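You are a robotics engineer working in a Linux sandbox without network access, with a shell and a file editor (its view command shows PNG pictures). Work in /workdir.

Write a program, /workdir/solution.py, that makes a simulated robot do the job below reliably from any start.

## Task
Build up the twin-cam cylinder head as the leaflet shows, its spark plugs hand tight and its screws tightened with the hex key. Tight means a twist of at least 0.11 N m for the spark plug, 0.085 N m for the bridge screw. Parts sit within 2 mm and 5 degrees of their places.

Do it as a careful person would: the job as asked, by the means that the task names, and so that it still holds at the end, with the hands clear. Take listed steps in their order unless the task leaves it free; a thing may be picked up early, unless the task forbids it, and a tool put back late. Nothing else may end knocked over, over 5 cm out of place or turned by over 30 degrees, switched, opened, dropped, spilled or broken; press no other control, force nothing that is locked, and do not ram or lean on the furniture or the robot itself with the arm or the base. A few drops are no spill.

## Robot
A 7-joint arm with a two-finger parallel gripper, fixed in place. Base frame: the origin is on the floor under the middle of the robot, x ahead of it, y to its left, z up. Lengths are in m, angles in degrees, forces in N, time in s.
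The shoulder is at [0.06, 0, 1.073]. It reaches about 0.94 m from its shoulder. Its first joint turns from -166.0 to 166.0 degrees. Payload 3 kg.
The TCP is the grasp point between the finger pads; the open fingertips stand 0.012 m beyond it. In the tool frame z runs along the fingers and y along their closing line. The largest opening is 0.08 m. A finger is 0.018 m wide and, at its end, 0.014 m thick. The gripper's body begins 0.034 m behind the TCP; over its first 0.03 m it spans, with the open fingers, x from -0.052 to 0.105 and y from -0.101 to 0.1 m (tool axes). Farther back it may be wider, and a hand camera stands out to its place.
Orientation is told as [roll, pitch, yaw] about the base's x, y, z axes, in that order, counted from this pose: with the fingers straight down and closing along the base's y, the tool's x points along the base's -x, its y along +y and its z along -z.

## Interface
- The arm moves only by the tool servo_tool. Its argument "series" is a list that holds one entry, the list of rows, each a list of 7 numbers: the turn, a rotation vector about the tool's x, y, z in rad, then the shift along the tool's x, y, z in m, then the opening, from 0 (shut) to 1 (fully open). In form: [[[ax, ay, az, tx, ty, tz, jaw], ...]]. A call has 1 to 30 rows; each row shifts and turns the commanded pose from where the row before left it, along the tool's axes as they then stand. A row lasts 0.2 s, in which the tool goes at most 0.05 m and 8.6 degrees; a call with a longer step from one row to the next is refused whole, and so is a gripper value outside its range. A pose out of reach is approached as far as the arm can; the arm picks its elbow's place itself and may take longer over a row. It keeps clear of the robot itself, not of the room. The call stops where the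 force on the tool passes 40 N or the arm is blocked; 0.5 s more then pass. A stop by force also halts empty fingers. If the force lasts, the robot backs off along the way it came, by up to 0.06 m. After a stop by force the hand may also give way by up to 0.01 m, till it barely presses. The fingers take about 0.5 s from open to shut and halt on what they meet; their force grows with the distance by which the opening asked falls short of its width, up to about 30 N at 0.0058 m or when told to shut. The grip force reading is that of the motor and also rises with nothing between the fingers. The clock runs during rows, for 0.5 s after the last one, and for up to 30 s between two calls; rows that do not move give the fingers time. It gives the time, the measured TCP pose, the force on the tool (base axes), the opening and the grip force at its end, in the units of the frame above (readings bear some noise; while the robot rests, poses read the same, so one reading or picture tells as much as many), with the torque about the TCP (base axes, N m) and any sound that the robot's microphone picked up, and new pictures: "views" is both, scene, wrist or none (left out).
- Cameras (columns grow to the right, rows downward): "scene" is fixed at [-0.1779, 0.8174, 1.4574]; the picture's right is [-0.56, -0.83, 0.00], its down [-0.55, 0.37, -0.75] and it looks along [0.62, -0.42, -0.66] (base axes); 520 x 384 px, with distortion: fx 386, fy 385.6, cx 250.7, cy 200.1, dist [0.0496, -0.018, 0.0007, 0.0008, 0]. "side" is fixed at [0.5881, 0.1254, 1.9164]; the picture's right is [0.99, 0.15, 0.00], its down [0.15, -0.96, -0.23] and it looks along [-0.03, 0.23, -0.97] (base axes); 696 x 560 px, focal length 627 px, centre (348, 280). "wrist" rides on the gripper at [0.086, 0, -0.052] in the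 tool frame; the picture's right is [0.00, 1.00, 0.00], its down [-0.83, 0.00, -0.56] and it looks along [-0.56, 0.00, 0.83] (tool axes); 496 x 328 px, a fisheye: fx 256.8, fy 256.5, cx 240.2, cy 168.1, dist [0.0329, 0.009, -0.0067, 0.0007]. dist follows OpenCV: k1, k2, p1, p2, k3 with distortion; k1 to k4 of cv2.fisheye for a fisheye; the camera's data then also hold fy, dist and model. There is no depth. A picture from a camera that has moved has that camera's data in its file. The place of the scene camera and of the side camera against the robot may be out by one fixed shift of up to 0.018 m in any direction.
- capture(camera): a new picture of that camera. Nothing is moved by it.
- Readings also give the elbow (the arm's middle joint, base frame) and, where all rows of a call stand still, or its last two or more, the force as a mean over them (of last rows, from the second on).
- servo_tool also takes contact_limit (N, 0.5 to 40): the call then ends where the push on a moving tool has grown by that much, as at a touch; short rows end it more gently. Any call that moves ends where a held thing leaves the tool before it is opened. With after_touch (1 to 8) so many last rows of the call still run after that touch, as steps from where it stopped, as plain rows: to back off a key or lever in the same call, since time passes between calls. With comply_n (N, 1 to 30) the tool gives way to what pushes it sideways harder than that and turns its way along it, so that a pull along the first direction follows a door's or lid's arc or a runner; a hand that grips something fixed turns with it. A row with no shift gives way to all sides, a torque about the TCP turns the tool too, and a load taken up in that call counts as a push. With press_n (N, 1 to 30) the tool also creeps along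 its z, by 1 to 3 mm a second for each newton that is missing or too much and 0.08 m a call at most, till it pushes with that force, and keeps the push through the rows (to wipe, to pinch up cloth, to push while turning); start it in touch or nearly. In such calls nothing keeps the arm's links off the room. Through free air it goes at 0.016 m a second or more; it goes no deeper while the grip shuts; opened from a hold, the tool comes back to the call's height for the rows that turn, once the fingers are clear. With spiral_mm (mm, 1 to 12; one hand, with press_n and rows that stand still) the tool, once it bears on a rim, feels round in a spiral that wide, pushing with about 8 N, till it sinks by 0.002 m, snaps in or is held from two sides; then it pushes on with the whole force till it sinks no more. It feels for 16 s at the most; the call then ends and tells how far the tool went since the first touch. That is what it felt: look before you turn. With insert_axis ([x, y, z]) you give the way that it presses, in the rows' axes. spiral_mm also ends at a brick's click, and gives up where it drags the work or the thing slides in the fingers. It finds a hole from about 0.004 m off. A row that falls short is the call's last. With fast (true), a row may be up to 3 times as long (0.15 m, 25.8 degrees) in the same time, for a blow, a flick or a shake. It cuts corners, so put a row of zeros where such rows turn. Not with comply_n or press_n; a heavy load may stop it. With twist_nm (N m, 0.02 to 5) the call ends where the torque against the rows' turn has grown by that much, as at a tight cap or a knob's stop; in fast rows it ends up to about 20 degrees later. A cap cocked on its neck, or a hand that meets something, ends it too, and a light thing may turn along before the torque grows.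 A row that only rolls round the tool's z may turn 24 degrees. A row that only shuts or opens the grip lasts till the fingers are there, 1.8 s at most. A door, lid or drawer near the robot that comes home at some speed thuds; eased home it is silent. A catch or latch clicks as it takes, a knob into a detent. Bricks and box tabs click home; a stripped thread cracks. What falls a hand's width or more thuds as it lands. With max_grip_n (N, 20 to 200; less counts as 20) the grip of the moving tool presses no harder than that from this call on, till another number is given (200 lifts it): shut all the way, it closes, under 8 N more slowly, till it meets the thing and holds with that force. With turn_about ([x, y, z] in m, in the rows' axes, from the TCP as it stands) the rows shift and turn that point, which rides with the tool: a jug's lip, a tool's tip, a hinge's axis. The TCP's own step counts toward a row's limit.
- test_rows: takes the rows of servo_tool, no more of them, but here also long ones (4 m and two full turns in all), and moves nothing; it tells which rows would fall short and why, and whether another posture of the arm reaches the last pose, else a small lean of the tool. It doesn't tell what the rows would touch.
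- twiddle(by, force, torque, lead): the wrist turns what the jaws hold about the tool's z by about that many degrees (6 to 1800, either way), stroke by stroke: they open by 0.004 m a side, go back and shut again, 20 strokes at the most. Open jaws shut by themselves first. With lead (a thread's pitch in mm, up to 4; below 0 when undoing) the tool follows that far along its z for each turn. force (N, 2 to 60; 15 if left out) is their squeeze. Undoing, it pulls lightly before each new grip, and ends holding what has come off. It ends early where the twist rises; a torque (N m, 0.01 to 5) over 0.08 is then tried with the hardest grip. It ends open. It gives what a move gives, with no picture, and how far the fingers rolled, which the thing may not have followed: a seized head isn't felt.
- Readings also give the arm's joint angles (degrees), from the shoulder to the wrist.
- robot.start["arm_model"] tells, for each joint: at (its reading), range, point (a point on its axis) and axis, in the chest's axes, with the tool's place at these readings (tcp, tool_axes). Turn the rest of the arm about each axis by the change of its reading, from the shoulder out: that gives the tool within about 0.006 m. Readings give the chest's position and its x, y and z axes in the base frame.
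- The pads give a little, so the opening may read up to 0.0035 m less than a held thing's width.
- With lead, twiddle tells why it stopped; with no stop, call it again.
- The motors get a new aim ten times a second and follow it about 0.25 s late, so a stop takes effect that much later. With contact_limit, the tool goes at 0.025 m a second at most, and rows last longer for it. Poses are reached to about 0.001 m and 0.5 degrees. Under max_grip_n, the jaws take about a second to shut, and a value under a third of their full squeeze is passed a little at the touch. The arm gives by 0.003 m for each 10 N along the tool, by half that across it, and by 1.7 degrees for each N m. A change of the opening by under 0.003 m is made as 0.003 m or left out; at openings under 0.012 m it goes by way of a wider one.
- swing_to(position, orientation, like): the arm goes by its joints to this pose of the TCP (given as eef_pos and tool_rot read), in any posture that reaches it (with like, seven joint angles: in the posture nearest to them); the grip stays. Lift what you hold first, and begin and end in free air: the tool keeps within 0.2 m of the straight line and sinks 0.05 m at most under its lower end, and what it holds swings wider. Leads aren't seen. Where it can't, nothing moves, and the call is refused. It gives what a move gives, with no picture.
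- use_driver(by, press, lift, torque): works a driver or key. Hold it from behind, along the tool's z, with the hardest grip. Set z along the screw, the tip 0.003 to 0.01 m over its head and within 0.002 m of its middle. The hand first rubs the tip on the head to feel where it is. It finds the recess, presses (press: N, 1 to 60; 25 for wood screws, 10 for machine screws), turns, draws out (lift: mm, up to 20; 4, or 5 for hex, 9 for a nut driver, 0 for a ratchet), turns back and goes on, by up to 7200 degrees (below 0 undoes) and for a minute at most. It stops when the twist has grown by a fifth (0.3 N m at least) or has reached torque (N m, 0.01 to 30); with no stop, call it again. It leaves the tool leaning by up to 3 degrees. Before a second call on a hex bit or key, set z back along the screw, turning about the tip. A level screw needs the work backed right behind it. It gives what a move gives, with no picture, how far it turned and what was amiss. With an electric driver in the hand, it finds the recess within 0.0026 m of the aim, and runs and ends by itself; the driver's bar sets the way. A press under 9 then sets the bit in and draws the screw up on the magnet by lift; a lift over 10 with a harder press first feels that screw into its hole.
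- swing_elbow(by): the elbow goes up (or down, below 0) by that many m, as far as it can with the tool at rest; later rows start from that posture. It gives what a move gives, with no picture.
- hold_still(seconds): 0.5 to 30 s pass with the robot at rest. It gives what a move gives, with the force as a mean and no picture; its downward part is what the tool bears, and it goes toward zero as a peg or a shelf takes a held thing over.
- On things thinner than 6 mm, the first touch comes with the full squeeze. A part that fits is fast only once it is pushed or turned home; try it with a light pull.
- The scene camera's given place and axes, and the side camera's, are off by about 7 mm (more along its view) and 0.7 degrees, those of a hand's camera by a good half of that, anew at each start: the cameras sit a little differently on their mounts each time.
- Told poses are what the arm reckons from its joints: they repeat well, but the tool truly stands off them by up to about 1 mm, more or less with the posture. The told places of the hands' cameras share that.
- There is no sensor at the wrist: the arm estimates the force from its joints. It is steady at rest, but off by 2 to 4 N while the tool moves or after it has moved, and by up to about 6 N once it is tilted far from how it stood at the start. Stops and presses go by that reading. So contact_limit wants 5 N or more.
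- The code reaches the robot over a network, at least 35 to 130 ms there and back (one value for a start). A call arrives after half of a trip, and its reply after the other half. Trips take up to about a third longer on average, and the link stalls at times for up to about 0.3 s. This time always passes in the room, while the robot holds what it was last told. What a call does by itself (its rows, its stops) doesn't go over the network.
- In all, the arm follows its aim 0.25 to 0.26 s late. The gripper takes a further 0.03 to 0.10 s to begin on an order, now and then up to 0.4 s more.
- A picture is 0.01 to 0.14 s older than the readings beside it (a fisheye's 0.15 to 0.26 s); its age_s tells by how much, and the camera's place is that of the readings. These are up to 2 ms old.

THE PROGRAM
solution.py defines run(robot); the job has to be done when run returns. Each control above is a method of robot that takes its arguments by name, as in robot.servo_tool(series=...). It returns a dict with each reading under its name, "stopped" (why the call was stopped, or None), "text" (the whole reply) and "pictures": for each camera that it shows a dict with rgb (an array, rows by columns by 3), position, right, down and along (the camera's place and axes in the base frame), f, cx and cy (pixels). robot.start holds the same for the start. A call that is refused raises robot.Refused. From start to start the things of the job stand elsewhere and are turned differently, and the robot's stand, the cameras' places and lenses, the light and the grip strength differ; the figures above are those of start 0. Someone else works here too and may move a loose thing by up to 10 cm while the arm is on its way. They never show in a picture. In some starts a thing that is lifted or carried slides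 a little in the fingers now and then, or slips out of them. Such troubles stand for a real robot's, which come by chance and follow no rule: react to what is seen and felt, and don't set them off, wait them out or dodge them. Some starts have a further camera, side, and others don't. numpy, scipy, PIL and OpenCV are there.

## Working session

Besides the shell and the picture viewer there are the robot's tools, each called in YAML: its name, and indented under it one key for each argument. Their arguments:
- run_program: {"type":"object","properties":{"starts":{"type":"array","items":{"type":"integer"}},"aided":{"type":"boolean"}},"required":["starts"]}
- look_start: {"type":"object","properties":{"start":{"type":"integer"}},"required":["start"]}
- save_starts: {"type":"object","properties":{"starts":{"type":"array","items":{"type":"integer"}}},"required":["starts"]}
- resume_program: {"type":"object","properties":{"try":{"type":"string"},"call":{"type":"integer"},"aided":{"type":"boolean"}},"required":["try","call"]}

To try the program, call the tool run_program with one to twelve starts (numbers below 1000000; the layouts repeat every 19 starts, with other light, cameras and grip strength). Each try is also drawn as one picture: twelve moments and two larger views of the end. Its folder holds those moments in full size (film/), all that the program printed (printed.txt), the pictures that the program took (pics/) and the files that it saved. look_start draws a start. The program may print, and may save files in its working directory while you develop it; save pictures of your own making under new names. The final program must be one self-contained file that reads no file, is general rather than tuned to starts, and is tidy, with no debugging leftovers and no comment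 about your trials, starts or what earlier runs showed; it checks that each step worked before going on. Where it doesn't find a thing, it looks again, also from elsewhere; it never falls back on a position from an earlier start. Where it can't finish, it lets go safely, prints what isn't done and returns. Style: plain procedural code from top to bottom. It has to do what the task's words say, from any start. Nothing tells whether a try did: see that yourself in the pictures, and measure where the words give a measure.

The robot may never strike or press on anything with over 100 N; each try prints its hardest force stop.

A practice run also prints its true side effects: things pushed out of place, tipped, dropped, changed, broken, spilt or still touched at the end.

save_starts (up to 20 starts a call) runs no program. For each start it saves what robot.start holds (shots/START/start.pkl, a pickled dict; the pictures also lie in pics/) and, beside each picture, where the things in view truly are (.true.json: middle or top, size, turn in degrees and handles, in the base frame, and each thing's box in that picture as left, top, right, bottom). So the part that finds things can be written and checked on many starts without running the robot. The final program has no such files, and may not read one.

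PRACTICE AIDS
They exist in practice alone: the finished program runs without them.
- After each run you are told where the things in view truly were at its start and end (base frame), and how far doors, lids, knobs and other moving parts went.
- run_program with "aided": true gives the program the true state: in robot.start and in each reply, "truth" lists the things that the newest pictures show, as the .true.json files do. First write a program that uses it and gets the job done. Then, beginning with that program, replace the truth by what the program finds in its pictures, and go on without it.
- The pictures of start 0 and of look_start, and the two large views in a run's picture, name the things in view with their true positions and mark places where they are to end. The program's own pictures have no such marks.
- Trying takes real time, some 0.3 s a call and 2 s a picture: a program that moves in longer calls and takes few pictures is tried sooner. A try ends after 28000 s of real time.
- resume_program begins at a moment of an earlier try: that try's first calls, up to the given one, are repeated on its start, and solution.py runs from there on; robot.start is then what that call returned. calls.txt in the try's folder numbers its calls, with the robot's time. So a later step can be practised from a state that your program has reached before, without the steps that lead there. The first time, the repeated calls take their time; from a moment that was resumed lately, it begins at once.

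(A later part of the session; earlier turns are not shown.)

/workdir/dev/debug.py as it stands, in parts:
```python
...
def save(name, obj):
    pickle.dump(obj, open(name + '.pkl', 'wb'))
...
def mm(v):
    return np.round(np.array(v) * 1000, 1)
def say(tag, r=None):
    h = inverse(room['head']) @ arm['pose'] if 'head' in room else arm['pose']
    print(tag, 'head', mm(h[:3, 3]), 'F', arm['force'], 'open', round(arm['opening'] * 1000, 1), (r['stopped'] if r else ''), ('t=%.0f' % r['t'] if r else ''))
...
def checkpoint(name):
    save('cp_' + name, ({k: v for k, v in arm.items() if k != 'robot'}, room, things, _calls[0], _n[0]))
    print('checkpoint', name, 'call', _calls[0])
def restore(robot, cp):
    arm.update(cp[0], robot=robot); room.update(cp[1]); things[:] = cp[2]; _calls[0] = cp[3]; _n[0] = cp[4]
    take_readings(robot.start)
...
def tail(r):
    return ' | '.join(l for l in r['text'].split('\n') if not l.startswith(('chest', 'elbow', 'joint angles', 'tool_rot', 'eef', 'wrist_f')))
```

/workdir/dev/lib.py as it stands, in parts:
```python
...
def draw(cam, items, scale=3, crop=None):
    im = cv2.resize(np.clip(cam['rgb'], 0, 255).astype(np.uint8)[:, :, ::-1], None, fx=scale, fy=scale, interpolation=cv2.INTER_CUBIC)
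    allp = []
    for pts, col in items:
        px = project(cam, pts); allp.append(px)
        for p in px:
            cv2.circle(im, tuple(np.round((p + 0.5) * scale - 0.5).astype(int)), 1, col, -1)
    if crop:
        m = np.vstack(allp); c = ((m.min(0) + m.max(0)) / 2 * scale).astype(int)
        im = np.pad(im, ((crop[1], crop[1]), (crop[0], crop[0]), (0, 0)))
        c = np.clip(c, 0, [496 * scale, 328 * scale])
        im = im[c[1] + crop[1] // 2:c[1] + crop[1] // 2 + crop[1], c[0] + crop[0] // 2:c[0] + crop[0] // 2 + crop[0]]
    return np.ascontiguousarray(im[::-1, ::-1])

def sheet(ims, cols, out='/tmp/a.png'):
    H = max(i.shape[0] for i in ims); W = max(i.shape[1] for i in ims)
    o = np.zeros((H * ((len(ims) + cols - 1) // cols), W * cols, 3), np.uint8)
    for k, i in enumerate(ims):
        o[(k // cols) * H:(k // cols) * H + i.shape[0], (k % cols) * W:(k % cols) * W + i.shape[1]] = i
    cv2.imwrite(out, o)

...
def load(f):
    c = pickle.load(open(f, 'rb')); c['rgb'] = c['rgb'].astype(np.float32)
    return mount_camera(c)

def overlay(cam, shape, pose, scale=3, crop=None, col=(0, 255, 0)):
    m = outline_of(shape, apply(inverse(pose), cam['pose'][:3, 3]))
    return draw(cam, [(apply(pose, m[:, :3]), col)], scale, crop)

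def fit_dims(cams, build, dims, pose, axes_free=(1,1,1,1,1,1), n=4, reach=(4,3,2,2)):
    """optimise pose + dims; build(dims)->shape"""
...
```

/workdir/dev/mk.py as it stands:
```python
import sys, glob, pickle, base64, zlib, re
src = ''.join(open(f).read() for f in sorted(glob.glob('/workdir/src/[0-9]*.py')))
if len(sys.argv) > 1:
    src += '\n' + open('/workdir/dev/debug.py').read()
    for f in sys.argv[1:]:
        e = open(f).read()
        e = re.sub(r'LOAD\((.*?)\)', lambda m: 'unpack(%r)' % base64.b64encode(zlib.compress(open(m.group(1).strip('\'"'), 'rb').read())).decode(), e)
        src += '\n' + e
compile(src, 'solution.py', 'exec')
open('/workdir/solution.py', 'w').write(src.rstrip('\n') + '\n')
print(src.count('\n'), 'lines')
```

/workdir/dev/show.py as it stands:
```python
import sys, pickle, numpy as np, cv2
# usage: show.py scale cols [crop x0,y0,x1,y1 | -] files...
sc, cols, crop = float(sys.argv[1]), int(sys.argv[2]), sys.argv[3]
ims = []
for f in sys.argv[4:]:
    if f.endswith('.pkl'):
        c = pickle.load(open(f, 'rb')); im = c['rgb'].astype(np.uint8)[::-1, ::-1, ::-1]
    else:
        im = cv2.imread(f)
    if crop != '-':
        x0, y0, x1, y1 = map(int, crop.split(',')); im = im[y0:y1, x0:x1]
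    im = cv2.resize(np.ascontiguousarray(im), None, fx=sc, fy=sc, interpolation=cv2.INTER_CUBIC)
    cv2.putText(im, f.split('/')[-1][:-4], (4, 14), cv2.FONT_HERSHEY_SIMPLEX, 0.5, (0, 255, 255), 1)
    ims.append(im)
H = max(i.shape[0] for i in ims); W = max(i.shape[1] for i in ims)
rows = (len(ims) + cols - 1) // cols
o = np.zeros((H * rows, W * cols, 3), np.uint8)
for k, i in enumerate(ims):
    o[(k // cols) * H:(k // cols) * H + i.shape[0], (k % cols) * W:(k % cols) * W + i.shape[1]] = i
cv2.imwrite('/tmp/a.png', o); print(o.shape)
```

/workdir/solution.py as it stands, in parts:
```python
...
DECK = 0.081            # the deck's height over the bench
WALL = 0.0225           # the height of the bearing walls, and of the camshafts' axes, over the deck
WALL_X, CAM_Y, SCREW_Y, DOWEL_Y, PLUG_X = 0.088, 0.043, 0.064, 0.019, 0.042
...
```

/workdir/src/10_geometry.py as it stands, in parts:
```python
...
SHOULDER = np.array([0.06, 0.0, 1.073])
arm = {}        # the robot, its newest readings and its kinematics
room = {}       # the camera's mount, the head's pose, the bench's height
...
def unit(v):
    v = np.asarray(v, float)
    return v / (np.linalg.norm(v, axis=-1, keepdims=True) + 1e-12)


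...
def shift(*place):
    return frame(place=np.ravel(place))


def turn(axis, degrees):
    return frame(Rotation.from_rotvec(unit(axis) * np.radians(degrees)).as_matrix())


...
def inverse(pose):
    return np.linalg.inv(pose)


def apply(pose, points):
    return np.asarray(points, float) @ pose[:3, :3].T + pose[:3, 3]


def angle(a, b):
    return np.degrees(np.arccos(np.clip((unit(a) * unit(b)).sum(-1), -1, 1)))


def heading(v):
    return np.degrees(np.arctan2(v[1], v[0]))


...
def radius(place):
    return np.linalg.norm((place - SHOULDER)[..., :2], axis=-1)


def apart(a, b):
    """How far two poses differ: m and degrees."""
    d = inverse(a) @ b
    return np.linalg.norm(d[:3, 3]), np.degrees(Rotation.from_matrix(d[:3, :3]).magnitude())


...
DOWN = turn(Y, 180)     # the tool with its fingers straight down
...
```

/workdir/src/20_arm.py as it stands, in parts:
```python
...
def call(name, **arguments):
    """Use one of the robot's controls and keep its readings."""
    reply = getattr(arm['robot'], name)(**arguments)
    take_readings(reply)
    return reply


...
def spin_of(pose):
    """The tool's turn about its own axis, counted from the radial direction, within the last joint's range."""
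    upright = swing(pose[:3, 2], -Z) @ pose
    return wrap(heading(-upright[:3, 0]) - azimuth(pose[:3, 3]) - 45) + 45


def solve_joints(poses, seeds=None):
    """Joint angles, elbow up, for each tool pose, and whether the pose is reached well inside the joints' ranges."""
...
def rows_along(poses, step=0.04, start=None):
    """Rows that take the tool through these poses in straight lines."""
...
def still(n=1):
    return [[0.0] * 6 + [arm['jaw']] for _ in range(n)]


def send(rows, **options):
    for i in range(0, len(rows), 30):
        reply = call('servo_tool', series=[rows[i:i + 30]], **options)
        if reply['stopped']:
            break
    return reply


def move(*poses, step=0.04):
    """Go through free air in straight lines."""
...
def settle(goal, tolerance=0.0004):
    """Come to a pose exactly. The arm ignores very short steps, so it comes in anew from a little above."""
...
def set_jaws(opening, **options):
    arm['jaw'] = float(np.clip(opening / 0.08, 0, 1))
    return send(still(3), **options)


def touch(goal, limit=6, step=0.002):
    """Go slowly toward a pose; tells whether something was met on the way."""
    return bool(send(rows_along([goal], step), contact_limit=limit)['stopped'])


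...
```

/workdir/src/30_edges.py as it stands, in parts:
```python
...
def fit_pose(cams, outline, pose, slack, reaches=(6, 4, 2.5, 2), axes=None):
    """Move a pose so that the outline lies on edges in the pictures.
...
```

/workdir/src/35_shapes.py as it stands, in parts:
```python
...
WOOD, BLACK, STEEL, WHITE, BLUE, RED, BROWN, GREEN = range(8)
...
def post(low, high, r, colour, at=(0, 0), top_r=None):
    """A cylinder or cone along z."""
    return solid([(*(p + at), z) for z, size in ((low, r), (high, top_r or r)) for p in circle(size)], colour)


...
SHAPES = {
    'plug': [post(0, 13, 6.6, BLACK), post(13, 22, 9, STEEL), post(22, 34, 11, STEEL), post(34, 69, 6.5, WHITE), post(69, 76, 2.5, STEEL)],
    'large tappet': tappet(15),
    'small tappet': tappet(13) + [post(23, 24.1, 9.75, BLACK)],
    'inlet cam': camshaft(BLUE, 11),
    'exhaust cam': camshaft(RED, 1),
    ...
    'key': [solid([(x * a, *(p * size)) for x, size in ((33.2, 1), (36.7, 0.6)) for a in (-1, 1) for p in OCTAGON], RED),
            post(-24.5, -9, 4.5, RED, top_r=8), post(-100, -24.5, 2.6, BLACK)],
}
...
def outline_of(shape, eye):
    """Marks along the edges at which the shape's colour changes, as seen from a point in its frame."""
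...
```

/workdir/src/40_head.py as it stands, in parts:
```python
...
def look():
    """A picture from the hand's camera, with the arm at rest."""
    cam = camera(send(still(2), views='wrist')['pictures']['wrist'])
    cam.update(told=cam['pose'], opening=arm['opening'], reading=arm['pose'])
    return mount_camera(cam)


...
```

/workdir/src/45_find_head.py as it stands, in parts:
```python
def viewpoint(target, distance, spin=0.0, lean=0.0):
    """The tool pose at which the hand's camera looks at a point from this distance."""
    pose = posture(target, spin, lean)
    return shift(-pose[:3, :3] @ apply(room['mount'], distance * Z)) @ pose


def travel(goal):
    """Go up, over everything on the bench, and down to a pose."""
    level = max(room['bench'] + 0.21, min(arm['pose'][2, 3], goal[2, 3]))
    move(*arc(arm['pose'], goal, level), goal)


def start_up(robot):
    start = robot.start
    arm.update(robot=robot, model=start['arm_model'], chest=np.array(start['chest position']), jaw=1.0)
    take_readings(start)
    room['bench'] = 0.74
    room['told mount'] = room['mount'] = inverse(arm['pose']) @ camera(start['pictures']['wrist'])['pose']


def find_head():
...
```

View /tmp/a.png

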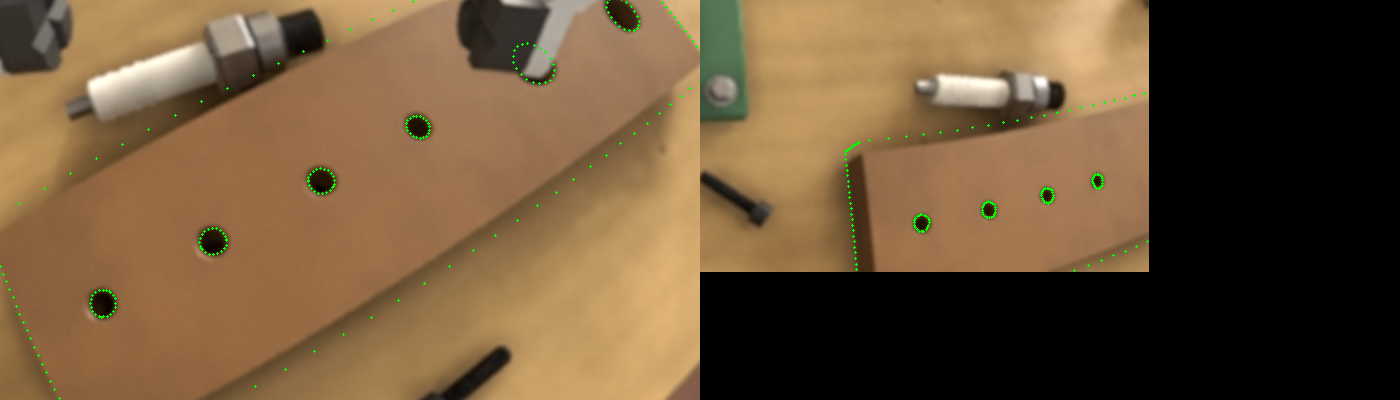

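```bash
cd /workdir; cat > dev/e10.py <<'E'
def insert(seat, depth, spiral=3):
    r = send(rows_along([shift(0, 0, -depth) @ seat], 0.002), contact_limit=6); say(' touch', r)
    got = (seat - arm['pose'])[2, 3]; print('  depth', mm(got))
    if got < 0.003:
        axis = [float(v) for v in arm['pose'][:3, :3].T @ -Z]
        r = send(still(10), press_n=8, insert_axis=axis, spiral_mm=spiral); say(' spiral', r); print('  depth', mm((seat - arm['pose'])[2, 3]), tail(r))

def run(robot):
    restore(robot, LOAD('runs/013_start0/cp_looked.pkl'))
    H = room['head']; key = LOAD('/tmp/key.pkl'); block = LOAD('/tmp/block.pkl')
    key = shift(key[:3, 3]) @ turn(Z, 125.44)
    g = key @ turn(Z, -90) @ turn(Y, -40) @ DOWN @ shift(0, 0, -0.003)
    print(solve_joints([g]))
    travel(shift(0, 0, 0.05) @ g); move(shift(0, 0, 0.01) @ g); settle(g); look('k0'); print(apart(arm['pose'], g))
    r = set_jaws(0); say('key', r); print(tail(r)); look('k1')
    hold = inverse(arm['pose']) @ key
    r = send(rows_along([shift(0, 0, 0.06) @ g], 0.01), contact_limit=15); say('up', r); print(tail(call('hold_still', seconds=1)))
    look('k2')
    move(shift(0, 0, 0.1) @ g)
    seat = block @ shift(0, 0, 0.105) @ turn(Z, 150) @ inverse(hold)
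    print(solve_joints([seat]))
    travel(shift(0, 0, 0.02) @ seat); look('k3')
    save('hold', hold)
    checkpoint('key')
E
python3 dev/mk.py dev/e10.py
```

```text
710 lines
```

resume_program:
  try: "013_start0"
  call: 281

```text
start 0: the program ran to its end; ended at 689 s after 14 calls; force stops 0; side effects: ch key is still touched; picture: runs/014_start0/film.png
truly, at the start (base frame, m): large tappet middle [0.404, 0.539, 0.752], turned -155.0 degrees; large tappet middle [0.351, 0.584, 0.752], turned -72.0 degrees; large tappet middle [0.489, 0.376, 0.752], turned 19.0 degrees; large tappet middle [0.26, 0.649, 0.752], turned 178.0 degrees; small tappet middle [0.361, 0.445, 0.752], turned -87.0 degrees; small tappet middle [0.471, 0.293, 0.752], turned -98.0 degrees; small tappet middle [0.419, 0.474, 0.752], turned 132.0 degrees; small tappet middle [0.214, 0.744, 0.752], turned -170.0 degrees; inlet camshaft middle [0.407, 0.655, 0.776], turned -40.0 degrees; exhaust camshaft middle [0.462, 0.713, 0.776], turned -40.0 degrees; bearing bridge middle [0.791, 0.272, 0.749], turned 74.0 degrees; bearing bridge middle [0.925, 0.088, 0.749], turned -130.0 degrees; spark plug middle [0.543, 0.181, 0.75], turned 136.0 degrees; spark plug middle [0.739, 0.202, 0.75], turned -145.0 degrees; bridge screw middle [0.803, 0.447, 0.744], turned 114.0 degrees; bridge screw middle [0.672, 0.107, 0.744], turned 27.0 degrees
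truly, at the end (base frame, m): large tappet middle [0.691, 0.444, 0.819], turned 116.0 degrees; large tappet middle [0.655, 0.479, 0.829], turned -161.0 degrees; large tappet middle [0.716, 0.42, 0.819], turned 109.0 degrees; large tappet middle [0.632, 0.504, 0.819], turned -88.0 degrees; small tappet middle [0.63, 0.384, 0.819], turned 0.0 degrees; small tappet middle [0.655, 0.359, 0.819], turned 172.0 degrees; small tappet middle [0.594, 0.418, 0.828], turned 42.0 degrees; small tappet middle [0.214, 0.744, 0.752], turned -170.0 degrees; inlet camshaft middle [0.407, 0.655, 0.776], turned -40.0 degrees; exhaust camshaft middle [0.462, 0.713, 0.776], turned -40.0 degrees; bearing bridge middle [0.706, 0.369, 0.854], turned 135.0 degrees; bearing bridge middle [0.925, 0.088, 0.749], turned -130.0 degrees; spark plug middle [0.673, 0.402, 0.848], turned 135.0 degrees; spark plug middle [0.739, 0.202, 0.75], turned -145.0 degrees; bridge screw middle [0.803, 0.447, 0.744], turned 114.0 degrees; bridge screw middle [0.672, 0.107, 0.744], turned 27.0 degrees
(array([[  9.52466363,  69.59051313,   6.81149968,  52.54133567,  25.43370063,  23.31665643, -45.98860543]]), array([ True]))
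(np.float64(0.0003933116722618371), np.float64(0.32802428471368045))
key head [353.7  36.8  32.5] F [0.5 2.1 2.5] open 73.7 None t=677
t: 676.7 | mean force: [0.41, 2.1, 2.56] | torque: [-0.18, 0.11, -0.16] | opening: 0.0737 | gripper_force: 30.2 | joints allow a turn about the tool's z of: [160.0, -200.0]
up head [353.2  37.2  92.9] F [-0.6  1.  -0.3] open 73.9 None t=681
t: 682.3 | mean force: [-0.73, 1.18, -0.04] | torque: [-0.05, -0.29, -0.35] | opening: 0.0739 | gripper_force: 30.5
(array([[ 22.84114471,  30.71218812,  -3.04380943, 129.43502452,   6.11153981, -19.86085997,  -0.82004828]]), array([ True]))
checkpoint key call 295
```

```bash
cd /workdir/dev; cat > t5.py <<'E'
from lib import *
room.update(pickle.load(open('../runs/008_start0/room.pkl','rb')))
cams=[load(f) for f in sorted(glob.glob('../runs/014_start0/c0*.pkl'))]
hold=pickle.load(open('../runs/014_start0/hold.pkl','rb'))
ims=[]
for c in cams:
    build=lambda d:SHAPES['key'][:2]+[post(-d[0],-24.5,2.6,BLACK)]
    p0=c['tool']@hold
    p,d,e=fit_dims([c],build,[100],p0,reach=(10,6,4,3,2)); print(d,e,np.round((inverse(p0)@p)[:3,3]*1000,1),np.round(Rotation.from_matrix((inverse(p0)@p)[:3,:3]).as_rotvec()*57.3,1))
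    ims.append(overlay(c,build(d),p,1.5,(400,480)))
sheet(ims,4)
E
python3 t5.py
```

```text
[100.] 0.2698218263817699 [0.1 0.9 0.1] [-2.  -0.1  0.8]Traceback (most recent call last):
  File "/workdir/dev/t5.py", line 10, in <module>
    ims.append(overlay(c,build(d),p,1.5,(400,480)))
               ~~~~~~~^^^^^^^^^^^^^^^^^^^^^^^^^^^^
  File "/workdir/dev/lib.py", line 42, in overlay
    return draw(cam, [(apply(pose, m[:, :3]), col)], scale, crop)
  File "/workdir/dev/lib.py", line 23, in draw
    im = im[c[1] + crop[1] // 2:c[1] + crop[1] // 2 + crop[1], c[0] + crop[0] // 2:c[0] + crop[0] // 2 + crop[0]]
         ~~^^^^^^^^^^^^^^^^^^^^^^^^^^^^^^^^^^^^^^^^^^^^^^^^^^^^^^^^^^^^^^^^^^^^^^^^^^^^^^^^^^^^^^^^^^^^^^^^^^^^^^
TypeError: slice indices must be integers or None or have an __index__ method
```

View /tmp/a.png

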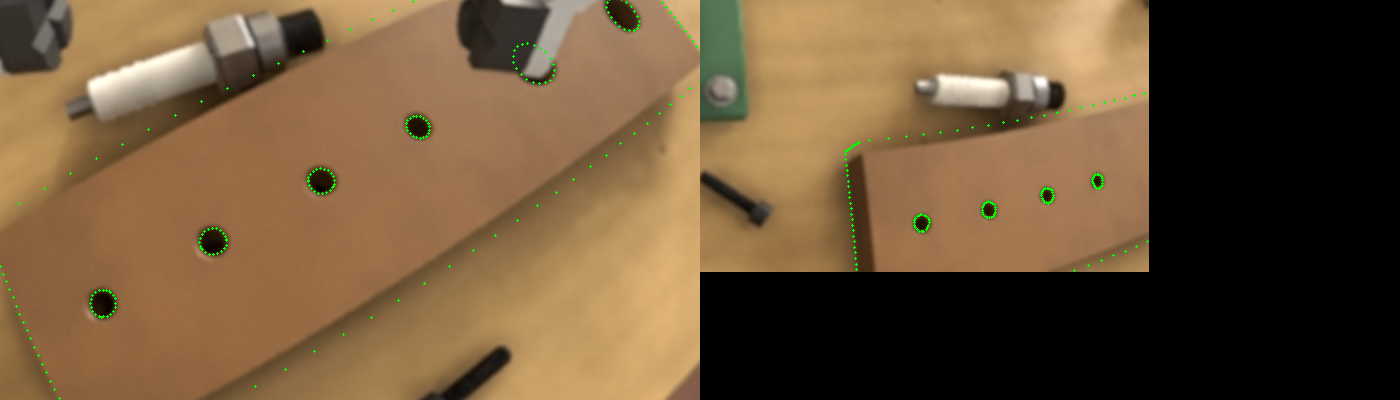

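```bash
cd /workdir/dev; sed -i 's/c = np.clip(c, 0, \[496 \* scale, 328 \* scale\])/c = np.clip(c, 0, [496 * scale, 328 * scale]).astype(int)/' lib.py; python3 t5.py
```

```text
[100.] 0.2698218263817699 [0.1 0.9 0.1] [-2.  -0.1  0.8]
[100.] 0.26259637501313343 [-0.3  1.5  0.1] [-2.1 -0.   2. ]
[103.85229971] 0.34390038281715746 [-0.3  1.4  0. ] [-1.8 -0.   1.2]
[102.57293156] 0.3661364641792481 [-0.3  1.8 -0.1] [-1.3 -0.1  0.4]
```

View /tmp/a.png

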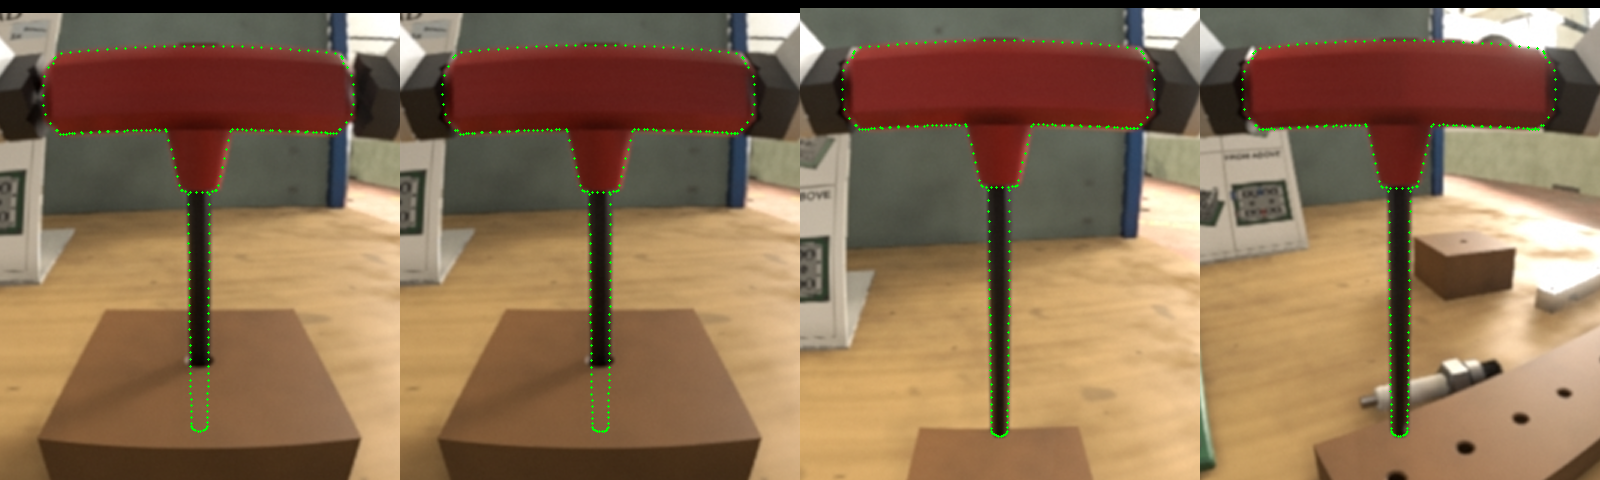

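```bash
cd /workdir; sed -i 's/post(-100, -24.5, 2.6, BLACK)/post(-102, -24.5, 2.6, BLACK)/' src/35_shapes.py; cat > dev/e11.py <<'E'
def insert(seat, depth, spiral=3):
    r = send(rows_along([shift(0, 0, -depth) @ seat], 0.002), contact_limit=6); say(' touch', r)
    got = (seat - arm['pose'])[2, 3]; print('  depth', mm(got))
    if got < 0.003:
        axis = [float(v) for v in arm['pose'][:3, :3].T @ -Z]
        r = send(still(10), press_n=8, insert_axis=axis, spiral_mm=spiral); say(' spiral', r); print('  depth', mm((seat - arm['pose'])[2, 3]), tail(r))

def run(robot):
    restore(robot, LOAD('runs/014_start0/cp_key.pkl'))
    H = room['head']; block = LOAD('/tmp/block.pkl'); hold = LOAD('runs/014_start0/hold.pkl')
    seat = block @ shift(0, 0, 0.102) @ turn(Z, 150) @ inverse(hold)
    settle(shift(0, 0, 0.003) @ seat); look('k4')
    insert(seat, 0.025)
    key = arm['pose'] @ hold
    set_jaws(0.08); cams = [look('k5')]
    move(shift(0, 0, 0.04) @ arm['pose']); cams.append(look('k6'))
    g = key @ turn(Z, 0) @ DOWN
    move(shift(0, 0, 0.05) @ g); cams.append(look('k7'))
    shape = SHAPES['key'][:2] + [post(-80, -24.5, 2.6, BLACK)]
    p, sh = fit_pose(cams, lambda e: outline_of(shape, e), key, (.005, .005, .002, 5, 5, 10), (12, 8, 5, 3, 2))
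    print('key', sh, mm((p - key)[:3, 3]), angle(p[:3, 2], Z), heading(p[:3, 0]) - heading(key[:3, 0]))
    g = p @ shift(0, 0, 0.001) @ DOWN
    set_jaws(0.035); move(shift(0, 0, 0.02) @ g); settle(g); look('k8')
    r = set_jaws(0); say('key', r); look('k9')
    hold = inverse(arm['pose']) @ p
    send(rows_along([g @ shift(0, 0, -0.03)], 0.01)); c = look('k10')
    p2, sh = fit_pose([c], lambda e: outline_of(SHAPES['key'], e), c['tool'] @ hold, (.002, .002, .001, 2, 2, 2), (8, 5, 3, 2))
    print('tip in tool', mm(apply(inverse(c['tool']) @ p2, (0, 0, -0.102))), mm(apply(hold, (0, 0, -0.102))), sh)
    top = H @ shift(WALL_X, -SCREW_Y, WALL + 0.018 + 0.011 + 0.005 + 0.103) @ turn(Z, 90) @ DOWN
    move(shift(0, 0, 0.1) @ arm['pose'])
    travel(shift(0, 0, 0.02) @ top); settle(top); look('k11')
    checkpoint('over')
    for k in range(4):
        r = call('use_driver', by=3600, press=10, lift=5, torque=0.2); say('drv', r); print(tail(r), r['tool_rot']); look('k12')
        if r['stopped']: break
    checkpoint('driven')
E
python3 dev/mk.py dev/e11.py
```

```text
722 lines
```

resume_program:
  try: "014_start0"
  call: 295

```text
start 0: the program crashed; ended at 711 s after 16 calls; force stops 1, the hardest at 55 N; side effects: none; picture: runs/015_start0/film.png
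truly, at the start (base frame, m): large tappet middle [0.404, 0.539, 0.752], turned -155.0 degrees; large tappet middle [0.351, 0.584, 0.752], turned -72.0 degrees; large tappet middle [0.489, 0.376, 0.752], turned 19.0 degrees; large tappet middle [0.26, 0.649, 0.752], turned 178.0 degrees; small tappet middle [0.361, 0.445, 0.752], turned -87.0 degrees; small tappet middle [0.471, 0.293, 0.752], turned -98.0 degrees; small tappet middle [0.419, 0.474, 0.752], turned 132.0 degrees; small tappet middle [0.214, 0.744, 0.752], turned -170.0 degrees; inlet camshaft middle [0.407, 0.655, 0.776], turned -40.0 degrees; exhaust camshaft middle [0.462, 0.713, 0.776], turned -40.0 degrees; bearing bridge middle [0.791, 0.272, 0.749], turned 74.0 degrees; bearing bridge middle [0.925, 0.088, 0.749], turned -130.0 degrees; spark plug middle [0.543, 0.181, 0.75], turned 136.0 degrees; spark plug middle [0.739, 0.202, 0.75], turned -145.0 degrees; bridge screw middle [0.803, 0.447, 0.744], turned 114.0 degrees; bridge screw middle [0.672, 0.107, 0.744], turned 27.0 degrees
truly, at the end (base frame, m): large tappet middle [0.691, 0.444, 0.819], turned 116.0 degrees; large tappet middle [0.655, 0.479, 0.829], turned -161.0 degrees; large tappet middle [0.716, 0.42, 0.819], turned 109.0 degrees; large tappet middle [0.632, 0.504, 0.819], turned -88.0 degrees; small tappet middle [0.63, 0.384, 0.819], turned 0.0 degrees; small tappet middle [0.655, 0.359, 0.819], turned 172.0 degrees; small tappet middle [0.594, 0.418, 0.828], turned 42.0 degrees; small tappet middle [0.214, 0.744, 0.752], turned -170.0 degrees; inlet camshaft middle [0.407, 0.655, 0.776], turned -40.0 degrees; exhaust camshaft middle [0.462, 0.713, 0.776], turned -40.0 degrees; bearing bridge middle [0.706, 0.369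, 0.854], turned 135.0 degrees; bearing bridge middle [0.925, 0.088, 0.749], turned -130.0 degrees; spark plug middle [0.673, 0.402, 0.848], turned 135.0 degrees; spark plug middle [0.739, 0.202, 0.75], turned -145.0 degrees; bridge screw middle [0.803, 0.447, 0.744], turned 114.0 degrees; bridge screw middle [0.672, 0.107, 0.744], turned 27.0 degrees
 touch head [ 179.9 -146.3   30.9] F [1.1 2.3 2. ] open 73.9 stopped in row 11: the force on the tool changed by as much as was asked; the commanded pose now lies on the row's line, as far along as the tool got t=697
  depth 11.1
key 0.5022123893805309 [2.9 3.4 0.1] 6.969831002640673 -13.377939644522328
Traceback (most recent call last):
  File "solution.py", line 709, in run
    set_jaws(0.035); move(shift(0, 0, 0.02) @ g); settle(g); look('k8')
                                                  ~~~~~~^^^
  File "solution.py", line 262, in settle
    raise Trouble('the arm met something')
<run_path>.Trouble: the arm met something
```

```bash
cd /workdir; python3 dev/show.py 0.8 4 - runs/015_start0/c0*.pkl
```

```text
(262, 1588, 3)
```

View /tmp/a.png

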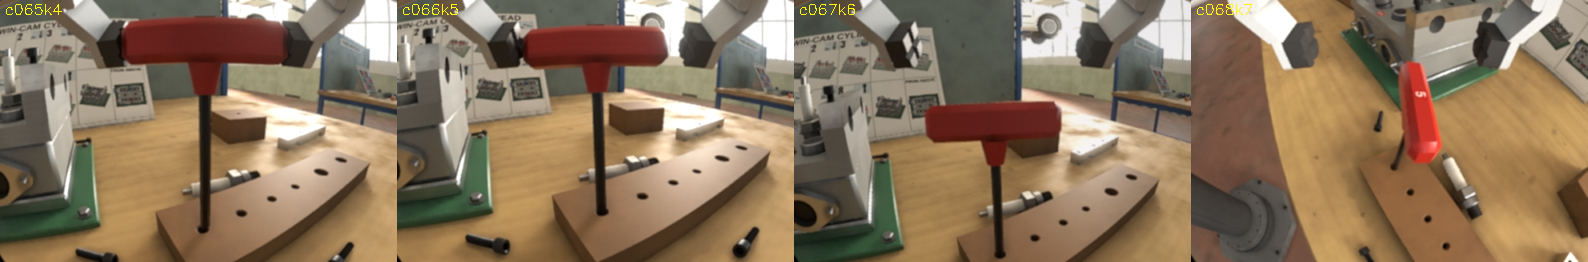

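```bash
cd /workdir; python3 - <<'E'
s=open('dev/e11.py').read()
a=s.index("    set_jaws(0.08); cams"); b=s.index("    r = set_jaws(0); say('key'")
s=s[:a]+"""    checkpoint('stood')
    set_jaws(0.08)
    move(shift(0, 0, 0.04) @ arm['pose']); cams = [look('k6')]
    g = key @ turn(Z, 0) @ DOWN
    move(shift(0, 0, 0.05) @ g); cams.append(look('k7'))
    shape = SHAPES['key'][:2] + [post(-80, -24.5, 2.6, BLACK)]
    piv = shift(block[:3, 3] - 0.005 * Z)
    best = (0, None)
    for a in range(0, 360, 45):
        p0 = piv @ turn(turn(Z, a)[:3, 0], 6.5) @ inverse(piv) @ key
        p, sh = fit_pose(cams, lambda e: outline_of(shape, e), p0, (.0005, .0005, .001, 5, 5, 15), (12, 8, 5, 3, 2), piv)
        print(a, round(sh, 2), mm((p - key)[:3, 3]), round(angle(p[:3, 2], Z), 1))
        if sh > best[0]: best = sh, p
    p = best[1]
    g = p @ shift(0, 0, 0.001) @ DOWN
    set_jaws(0.04); move(g @ shift(0, 0, -0.025)); print(touch(g)); look('k8')
"""+s[b:]
open('dev/e11.py','w').write(s)
E
python3 dev/mk.py dev/e11.py
```

```text
729 lines
```

resume_program:
  try: "014_start0"
  call: 295

```text
start 0: the program ran to its end; ended at 903 s after 34 calls; force stops 0; side effects: ch key is still touched; picture: runs/016_start0/film.png
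truly, at the start (base frame, m): large tappet middle [0.404, 0.539, 0.752], turned -155.0 degrees; large tappet middle [0.351, 0.584, 0.752], turned -72.0 degrees; large tappet middle [0.489, 0.376, 0.752], turned 19.0 degrees; large tappet middle [0.26, 0.649, 0.752], turned 178.0 degrees; small tappet middle [0.361, 0.445, 0.752], turned -87.0 degrees; small tappet middle [0.471, 0.293, 0.752], turned -98.0 degrees; small tappet middle [0.419, 0.474, 0.752], turned 132.0 degrees; small tappet middle [0.214, 0.744, 0.752], turned -170.0 degrees; inlet camshaft middle [0.407, 0.655, 0.776], turned -40.0 degrees; exhaust camshaft middle [0.462, 0.713, 0.776], turned -40.0 degrees; bearing bridge middle [0.791, 0.272, 0.749], turned 74.0 degrees; bearing bridge middle [0.925, 0.088, 0.749], turned -130.0 degrees; spark plug middle [0.543, 0.181, 0.75], turned 136.0 degrees; spark plug middle [0.739, 0.202, 0.75], turned -145.0 degrees; bridge screw middle [0.803, 0.447, 0.744], turned 114.0 degrees; bridge screw middle [0.672, 0.107, 0.744], turned 27.0 degrees
truly, at the end (base frame, m): large tappet middle [0.691, 0.444, 0.819], turned 116.0 degrees; large tappet middle [0.655, 0.479, 0.829], turned -161.0 degrees; large tappet middle [0.716, 0.42, 0.819], turned 109.0 degrees; large tappet middle [0.632, 0.504, 0.819], turned -88.0 degrees; small tappet middle [0.63, 0.384, 0.819], turned 0.0 degrees; small tappet middle [0.655, 0.359, 0.819], turned 172.0 degrees; small tappet middle [0.594, 0.418, 0.828], turned 42.0 degrees; small tappet middle [0.214, 0.744, 0.752], turned -170.0 degrees; inlet camshaft middle [0.407, 0.655, 0.776], turned -40.0 degrees; exhaust camshaft middle [0.462, 0.713, 0.776], turned -40.0 degrees; bearing bridge middle [0.706, 0.369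, 0.854], turned 135.0 degrees; bearing bridge middle [0.925, 0.088, 0.749], turned -130.0 degrees; spark plug middle [0.673, 0.402, 0.848], turned 135.0 degrees; spark plug middle [0.739, 0.202, 0.75], turned -145.0 degrees; bridge screw middle [0.803, 0.447, 0.744], turned 114.0 degrees; bridge screw middle [0.672, 0.107, 0.744], turned 27.0 degrees
 touch head [ 179.5 -146.2   31. ] F [0.7 2.6 1.7] open 73.9 stopped in row 11: the force on the tool changed by as much as was asked; the commanded pose now lies on the row's line, as far along as the tool got t=697
  depth 11.0
checkpoint stood call 301
0 0.56 [-0.2 -1.1 -1.7] 0.3
45 0.54 [ 0.8 -0.8 -1.7] 0.5
90 0.57 [ 1.5 -0.5 -1.9] 1.0
135 0.46 [ 2.7 -0.4 -2.1] 1.7
180 0.5 [ 0.8 -0.6 -1.4] 0.6
225 0.58 [-0.2 -1.1 -0.9] 0.2
270 0.39 [-13.8  -4.7   0.4] 8.5
315 0.52 [-3.  -2.  -1.3] 2.0
False
key head [ 180.4 -145.9   27.7] F [1.3 0.2 1.4] open 16.9 None t=713
tip in tool [ -0.2  -0.1 101.6] [  0.4  -1.  101.8] 0.7111111111111111
checkpoint over call 321
drv head [ 88.8 -66.1 155.1] F [ 1.1 -0.1 -0.8] open 16.9 None t=794
t: 794.0 | torque: [0.05, -0.06, -0.25] | opening: 0.0169 | gripper_force: 30.2 | turned: 261.0 [0.3, 0.0, -54.6]
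drv head [ 87.3 -65.  152.5] F [ 1.4  0.  -0.9] open 16.9 None t=845
t: 845.3 | torque: [0.08, 0.0, -0.2] | opening: 0.0169 | gripper_force: 30.3 | turned: 989.0 [-0.4, -0.4, -59.5]
drv head [ 87.8 -65.7 149.9] F [ 1.1  1.4 -0.5] open 16.9 None t=892
t: 892.5 | torque: [-0.06, 0.06, -0.19] | opening: 0.0169 | gripper_force: 30.3 | turned: 747.0 [-0.2, -0.2, -64.5]
drv head [ 87.8 -65.2 143.9] F [ 0.9 -0.7  2. ] open 16.9 the twist has grown t=902
t: 901.8 | torque: [0.13, -0.01, -0.21] | opening: 0.0169 | gripper_force: 30.4 | turned: 123.0 | stopped: the twist has grown [0.0, -0.3, -16.0]
checkpoint driven call 329
```

```bash
cd /workdir; python3 dev/show.py 0.8 4 - $(ls runs/016_start0/c0*.pkl | tail -n +2); grep -n "" runs/016_start0/calls.txt | tail -12
```

```text
(786, 1588, 3)
318:318 723.1 s servo_tool
319:319 724.4 s servo_tool
320:320 725.6 s servo_tool
321:321 726.6 s servo_tool
322:322 794.0 s use_driver
323:323 795.0 s servo_tool
324:324 845.3 s use_driver
325:325 846.2 s servo_tool
326:326 892.5 s use_driver
327:327 893.5 s servo_tool
328:328 901.8 s use_driver
329:329 902.8 s servo_tool
```

View /tmp/a.png

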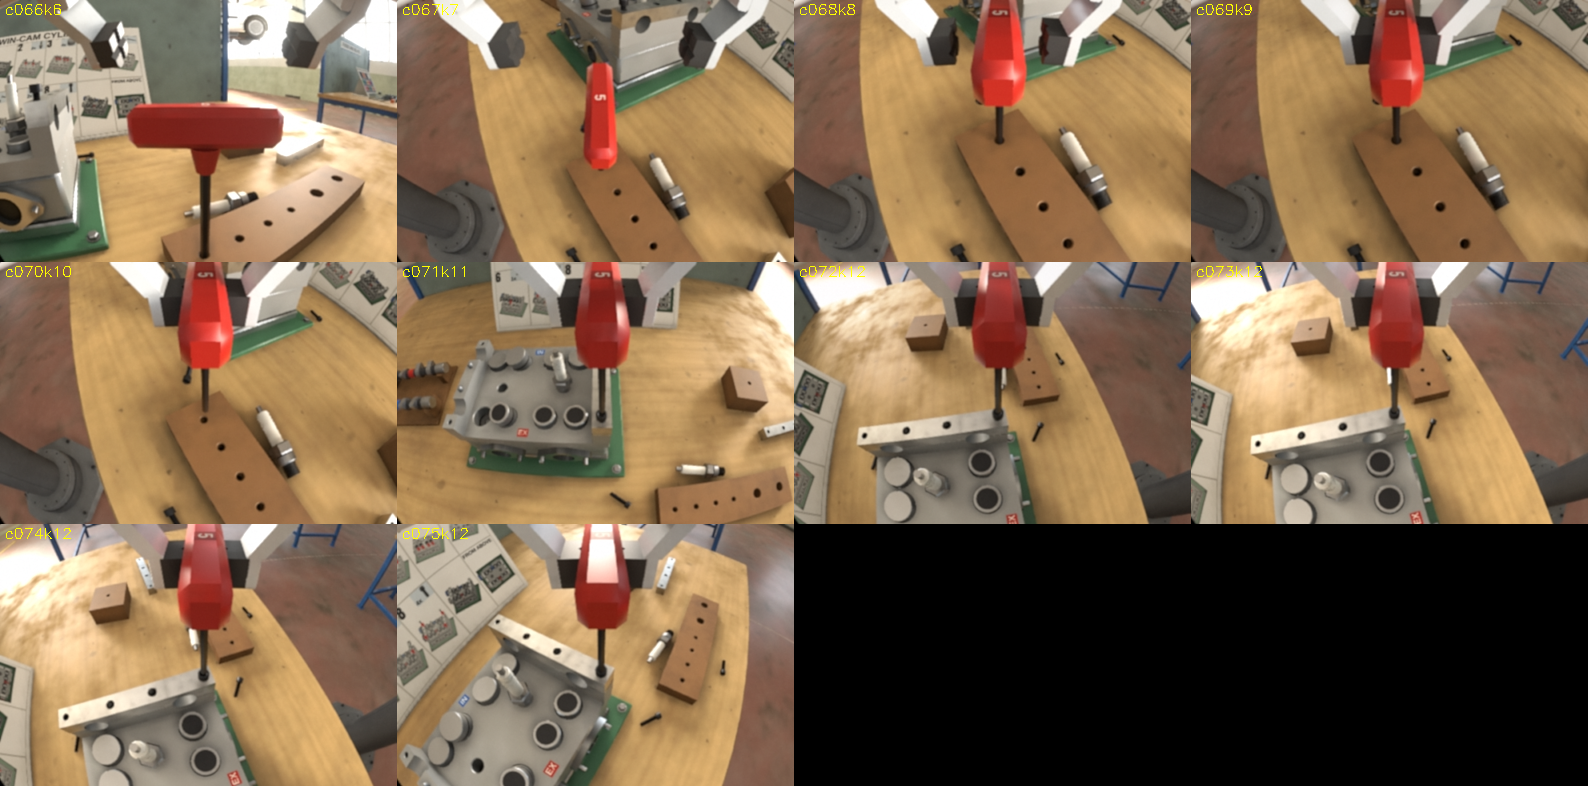

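```bash
cd /workdir; cat > dev/e12.py <<'E'
def run(robot):
    restore(robot, LOAD('runs/016_start0/cp_driven.pkl'))
    H = room['head']
    for tq in (0.2, 0.3, 0.5, 1.0):
        top = H @ shift(WALL_X, -SCREW_Y, WALL + 0.018 + 0.006 + 0.005 + 0.102) @ turn(Z, 90) @ DOWN
        move(shift(0, 0, 0.012) @ arm['pose']); move(shift(0, 0, 0.006) @ top); settle(top)
        r = call('use_driver', by=360, press=10, lift=5, torque=tq); say('drv %s' % tq, r); print(tail(r), r['tool_rot'])
    move(shift(0, 0, 0.05) @ arm['pose']); look()
E
python3 dev/mk.py dev/e12.py
```

```text
694 lines
```

resume_program:
  try: "016_start0"
  call: 329

```text
start 0: the program ran to its end; ended at 1001 s after 28 calls; force stops 0; side effects: ch key is still touched; picture: runs/017_start0/film.png
truly, at the start (base frame, m): large tappet middle [0.404, 0.539, 0.752], turned -155.0 degrees; large tappet middle [0.351, 0.584, 0.752], turned -72.0 degrees; large tappet middle [0.489, 0.376, 0.752], turned 19.0 degrees; large tappet middle [0.26, 0.649, 0.752], turned 178.0 degrees; small tappet middle [0.361, 0.445, 0.752], turned -87.0 degrees; small tappet middle [0.471, 0.293, 0.752], turned -98.0 degrees; small tappet middle [0.419, 0.474, 0.752], turned 132.0 degrees; small tappet middle [0.214, 0.744, 0.752], turned -170.0 degrees; inlet camshaft middle [0.407, 0.655, 0.776], turned -40.0 degrees; exhaust camshaft middle [0.462, 0.713, 0.776], turned -40.0 degrees; bearing bridge middle [0.791, 0.272, 0.749], turned 74.0 degrees; bearing bridge middle [0.925, 0.088, 0.749], turned -130.0 degrees; spark plug middle [0.543, 0.181, 0.75], turned 136.0 degrees; spark plug middle [0.739, 0.202, 0.75], turned -145.0 degrees; bridge screw middle [0.803, 0.447, 0.744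], turned 114.0 degrees; bridge screw middle [0.672, 0.107, 0.744], turned 27.0 degrees
truly, at the end (base frame, m): large tappet middle [0.691, 0.444, 0.819], turned 116.0 degrees; large tappet middle [0.655, 0.479, 0.829], turned -161.0 degrees; large tappet middle [0.716, 0.42, 0.819], turned 109.0 degrees; large tappet middle [0.632, 0.504, 0.819], turned -88.0 degrees; small tappet middle [0.63, 0.384, 0.819], turned 0.0 degrees; small tappet middle [0.655, 0.359, 0.819], turned 172.0 degrees; small tappet middle [0.594, 0.418, 0.828], turned 42.0 degrees; small tappet middle [0.214, 0.744, 0.752], turned -170.0 degrees; inlet camshaft middle [0.407, 0.655, 0.776], turned -40.0 degrees; exhaust camshaft middle [0.462, 0.713, 0.776], turned -40.0 degrees; bearing bridge middle [0.706, 0.369, 0.854], turned 135.0 degrees; bearing bridge middle [0.925, 0.088, 0.749], turned -130.0 degrees; spark plug middle [0.673, 0.402, 0.848], turned 135.0 degrees; spark plug middle [0.739, 0.202, 0.75], turned -145.0 degrees; bridge screw middle [0.803, 0.447, 0.744], turned 114.0 degrees; bridge screw middle [0.672, 0.107, 0.744], turned 27.0 degrees
drv 0.2 head [ 88.3 -65.7 143.8] F [1.4 1.1 0.9] open 16.9 the twist has grown t=926
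t: 925.6 | torque: [0.04, -0.05, -0.1] | opening: 0.0169 | gripper_force: 29.8 | turned: 0.0 | stopped: the twist has grown [-0.4, 0.4, -144.9]
drv 0.3 head [ 88.1 -65.  143.6] F [0.4 0.9 2. ] open 16.9 the twist has grown t=948
t: 948.1 | torque: [0.06, 0.06, -0.06] | opening: 0.0169 | gripper_force: 29.3 | turned: 5.0 | stopped: the twist has grown [-0.3, 0.2, -154.0]
drv 0.5 head [ 87.3 -65.1 143.2] F [-0.8  1.1  1.3] open 16.9 the twist has grown t=973
t: 973.3 | torque: [0.02, -0.15, -0.1] | opening: 0.0169 | gripper_force: 29.6 | turned: 20.0 | stopped: the twist has grown [-0.1, 0.5, -162.6]
drv 1.0 head [ 87.4 -65.7 142.8] F [0.7 0.2 2.5] open 16.9 the grip bears no more twist t=999
t: 998.8 | torque: [0.19, 0.16, -0.06] | opening: 0.0169 | gripper_force: 30.6 | turned: 5.0 | stopped: the grip bears no more twist [-0.6, 0.9, -172.0]
```

```bash
cd /workdir; cat > src/50_survey.py <<'E'
def overhead(target, height):
    """A reachable tool pose whose camera looks down on a point, as squarely as it can."""
    ways = [(0, -34), (180, 34)] if abs(spin_of(arm['pose'])) < 90 else [(180, 34), (0, -34)]
    views = [viewpoint(target, height, spin, lean) for spin, lean in ways + [(180, 20), (0, -20), (0, 0), (0, 20)]]
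    return views[solve_joints(views)[1].argmax()]


def survey():
    """Pictures from above of all the bench within reach."""
    cams = []
    for y, way in ((-0.16, 1), (0.11, -1)):
        for x in (-0.5, -0.34, -0.17, 0, 0.17, 0.34, 0.5)[::way]:
            spot = apply(room['head'], (x, y, -DECK))
            if radius(spot) < 0.98:
                spot -= unit((spot - SHOULDER) * [1, 1, 0]) * max(0, radius(spot) - 0.85)
                travel(overhead(spot, 0.27), 0.17)
                cams.append(look())
    return cams


E
python3 - <<'E'
s=open('/workdir/src/45_find_head.py').read()
s=s.replace("def travel(goal):","def travel(goal, height=0.21):").replace("room['bench'] + 0.21,","room['bench'] + height,")
open('/workdir/src/45_find_head.py','w').write(s)
E
cat > dev/e13.py <<'E'
def run(robot):
    start_up(robot)
    print(find_head(), mm(room['head'][:3, 3]), round(heading(room['head'][:3, 0]), 2), mm(room['mount'][:3, 3]))
    save('room', dict(room))
    survey()
    print(arm['joints'])
E
python3 dev/mk.py dev/e13.py
```

```text
712 lines
```

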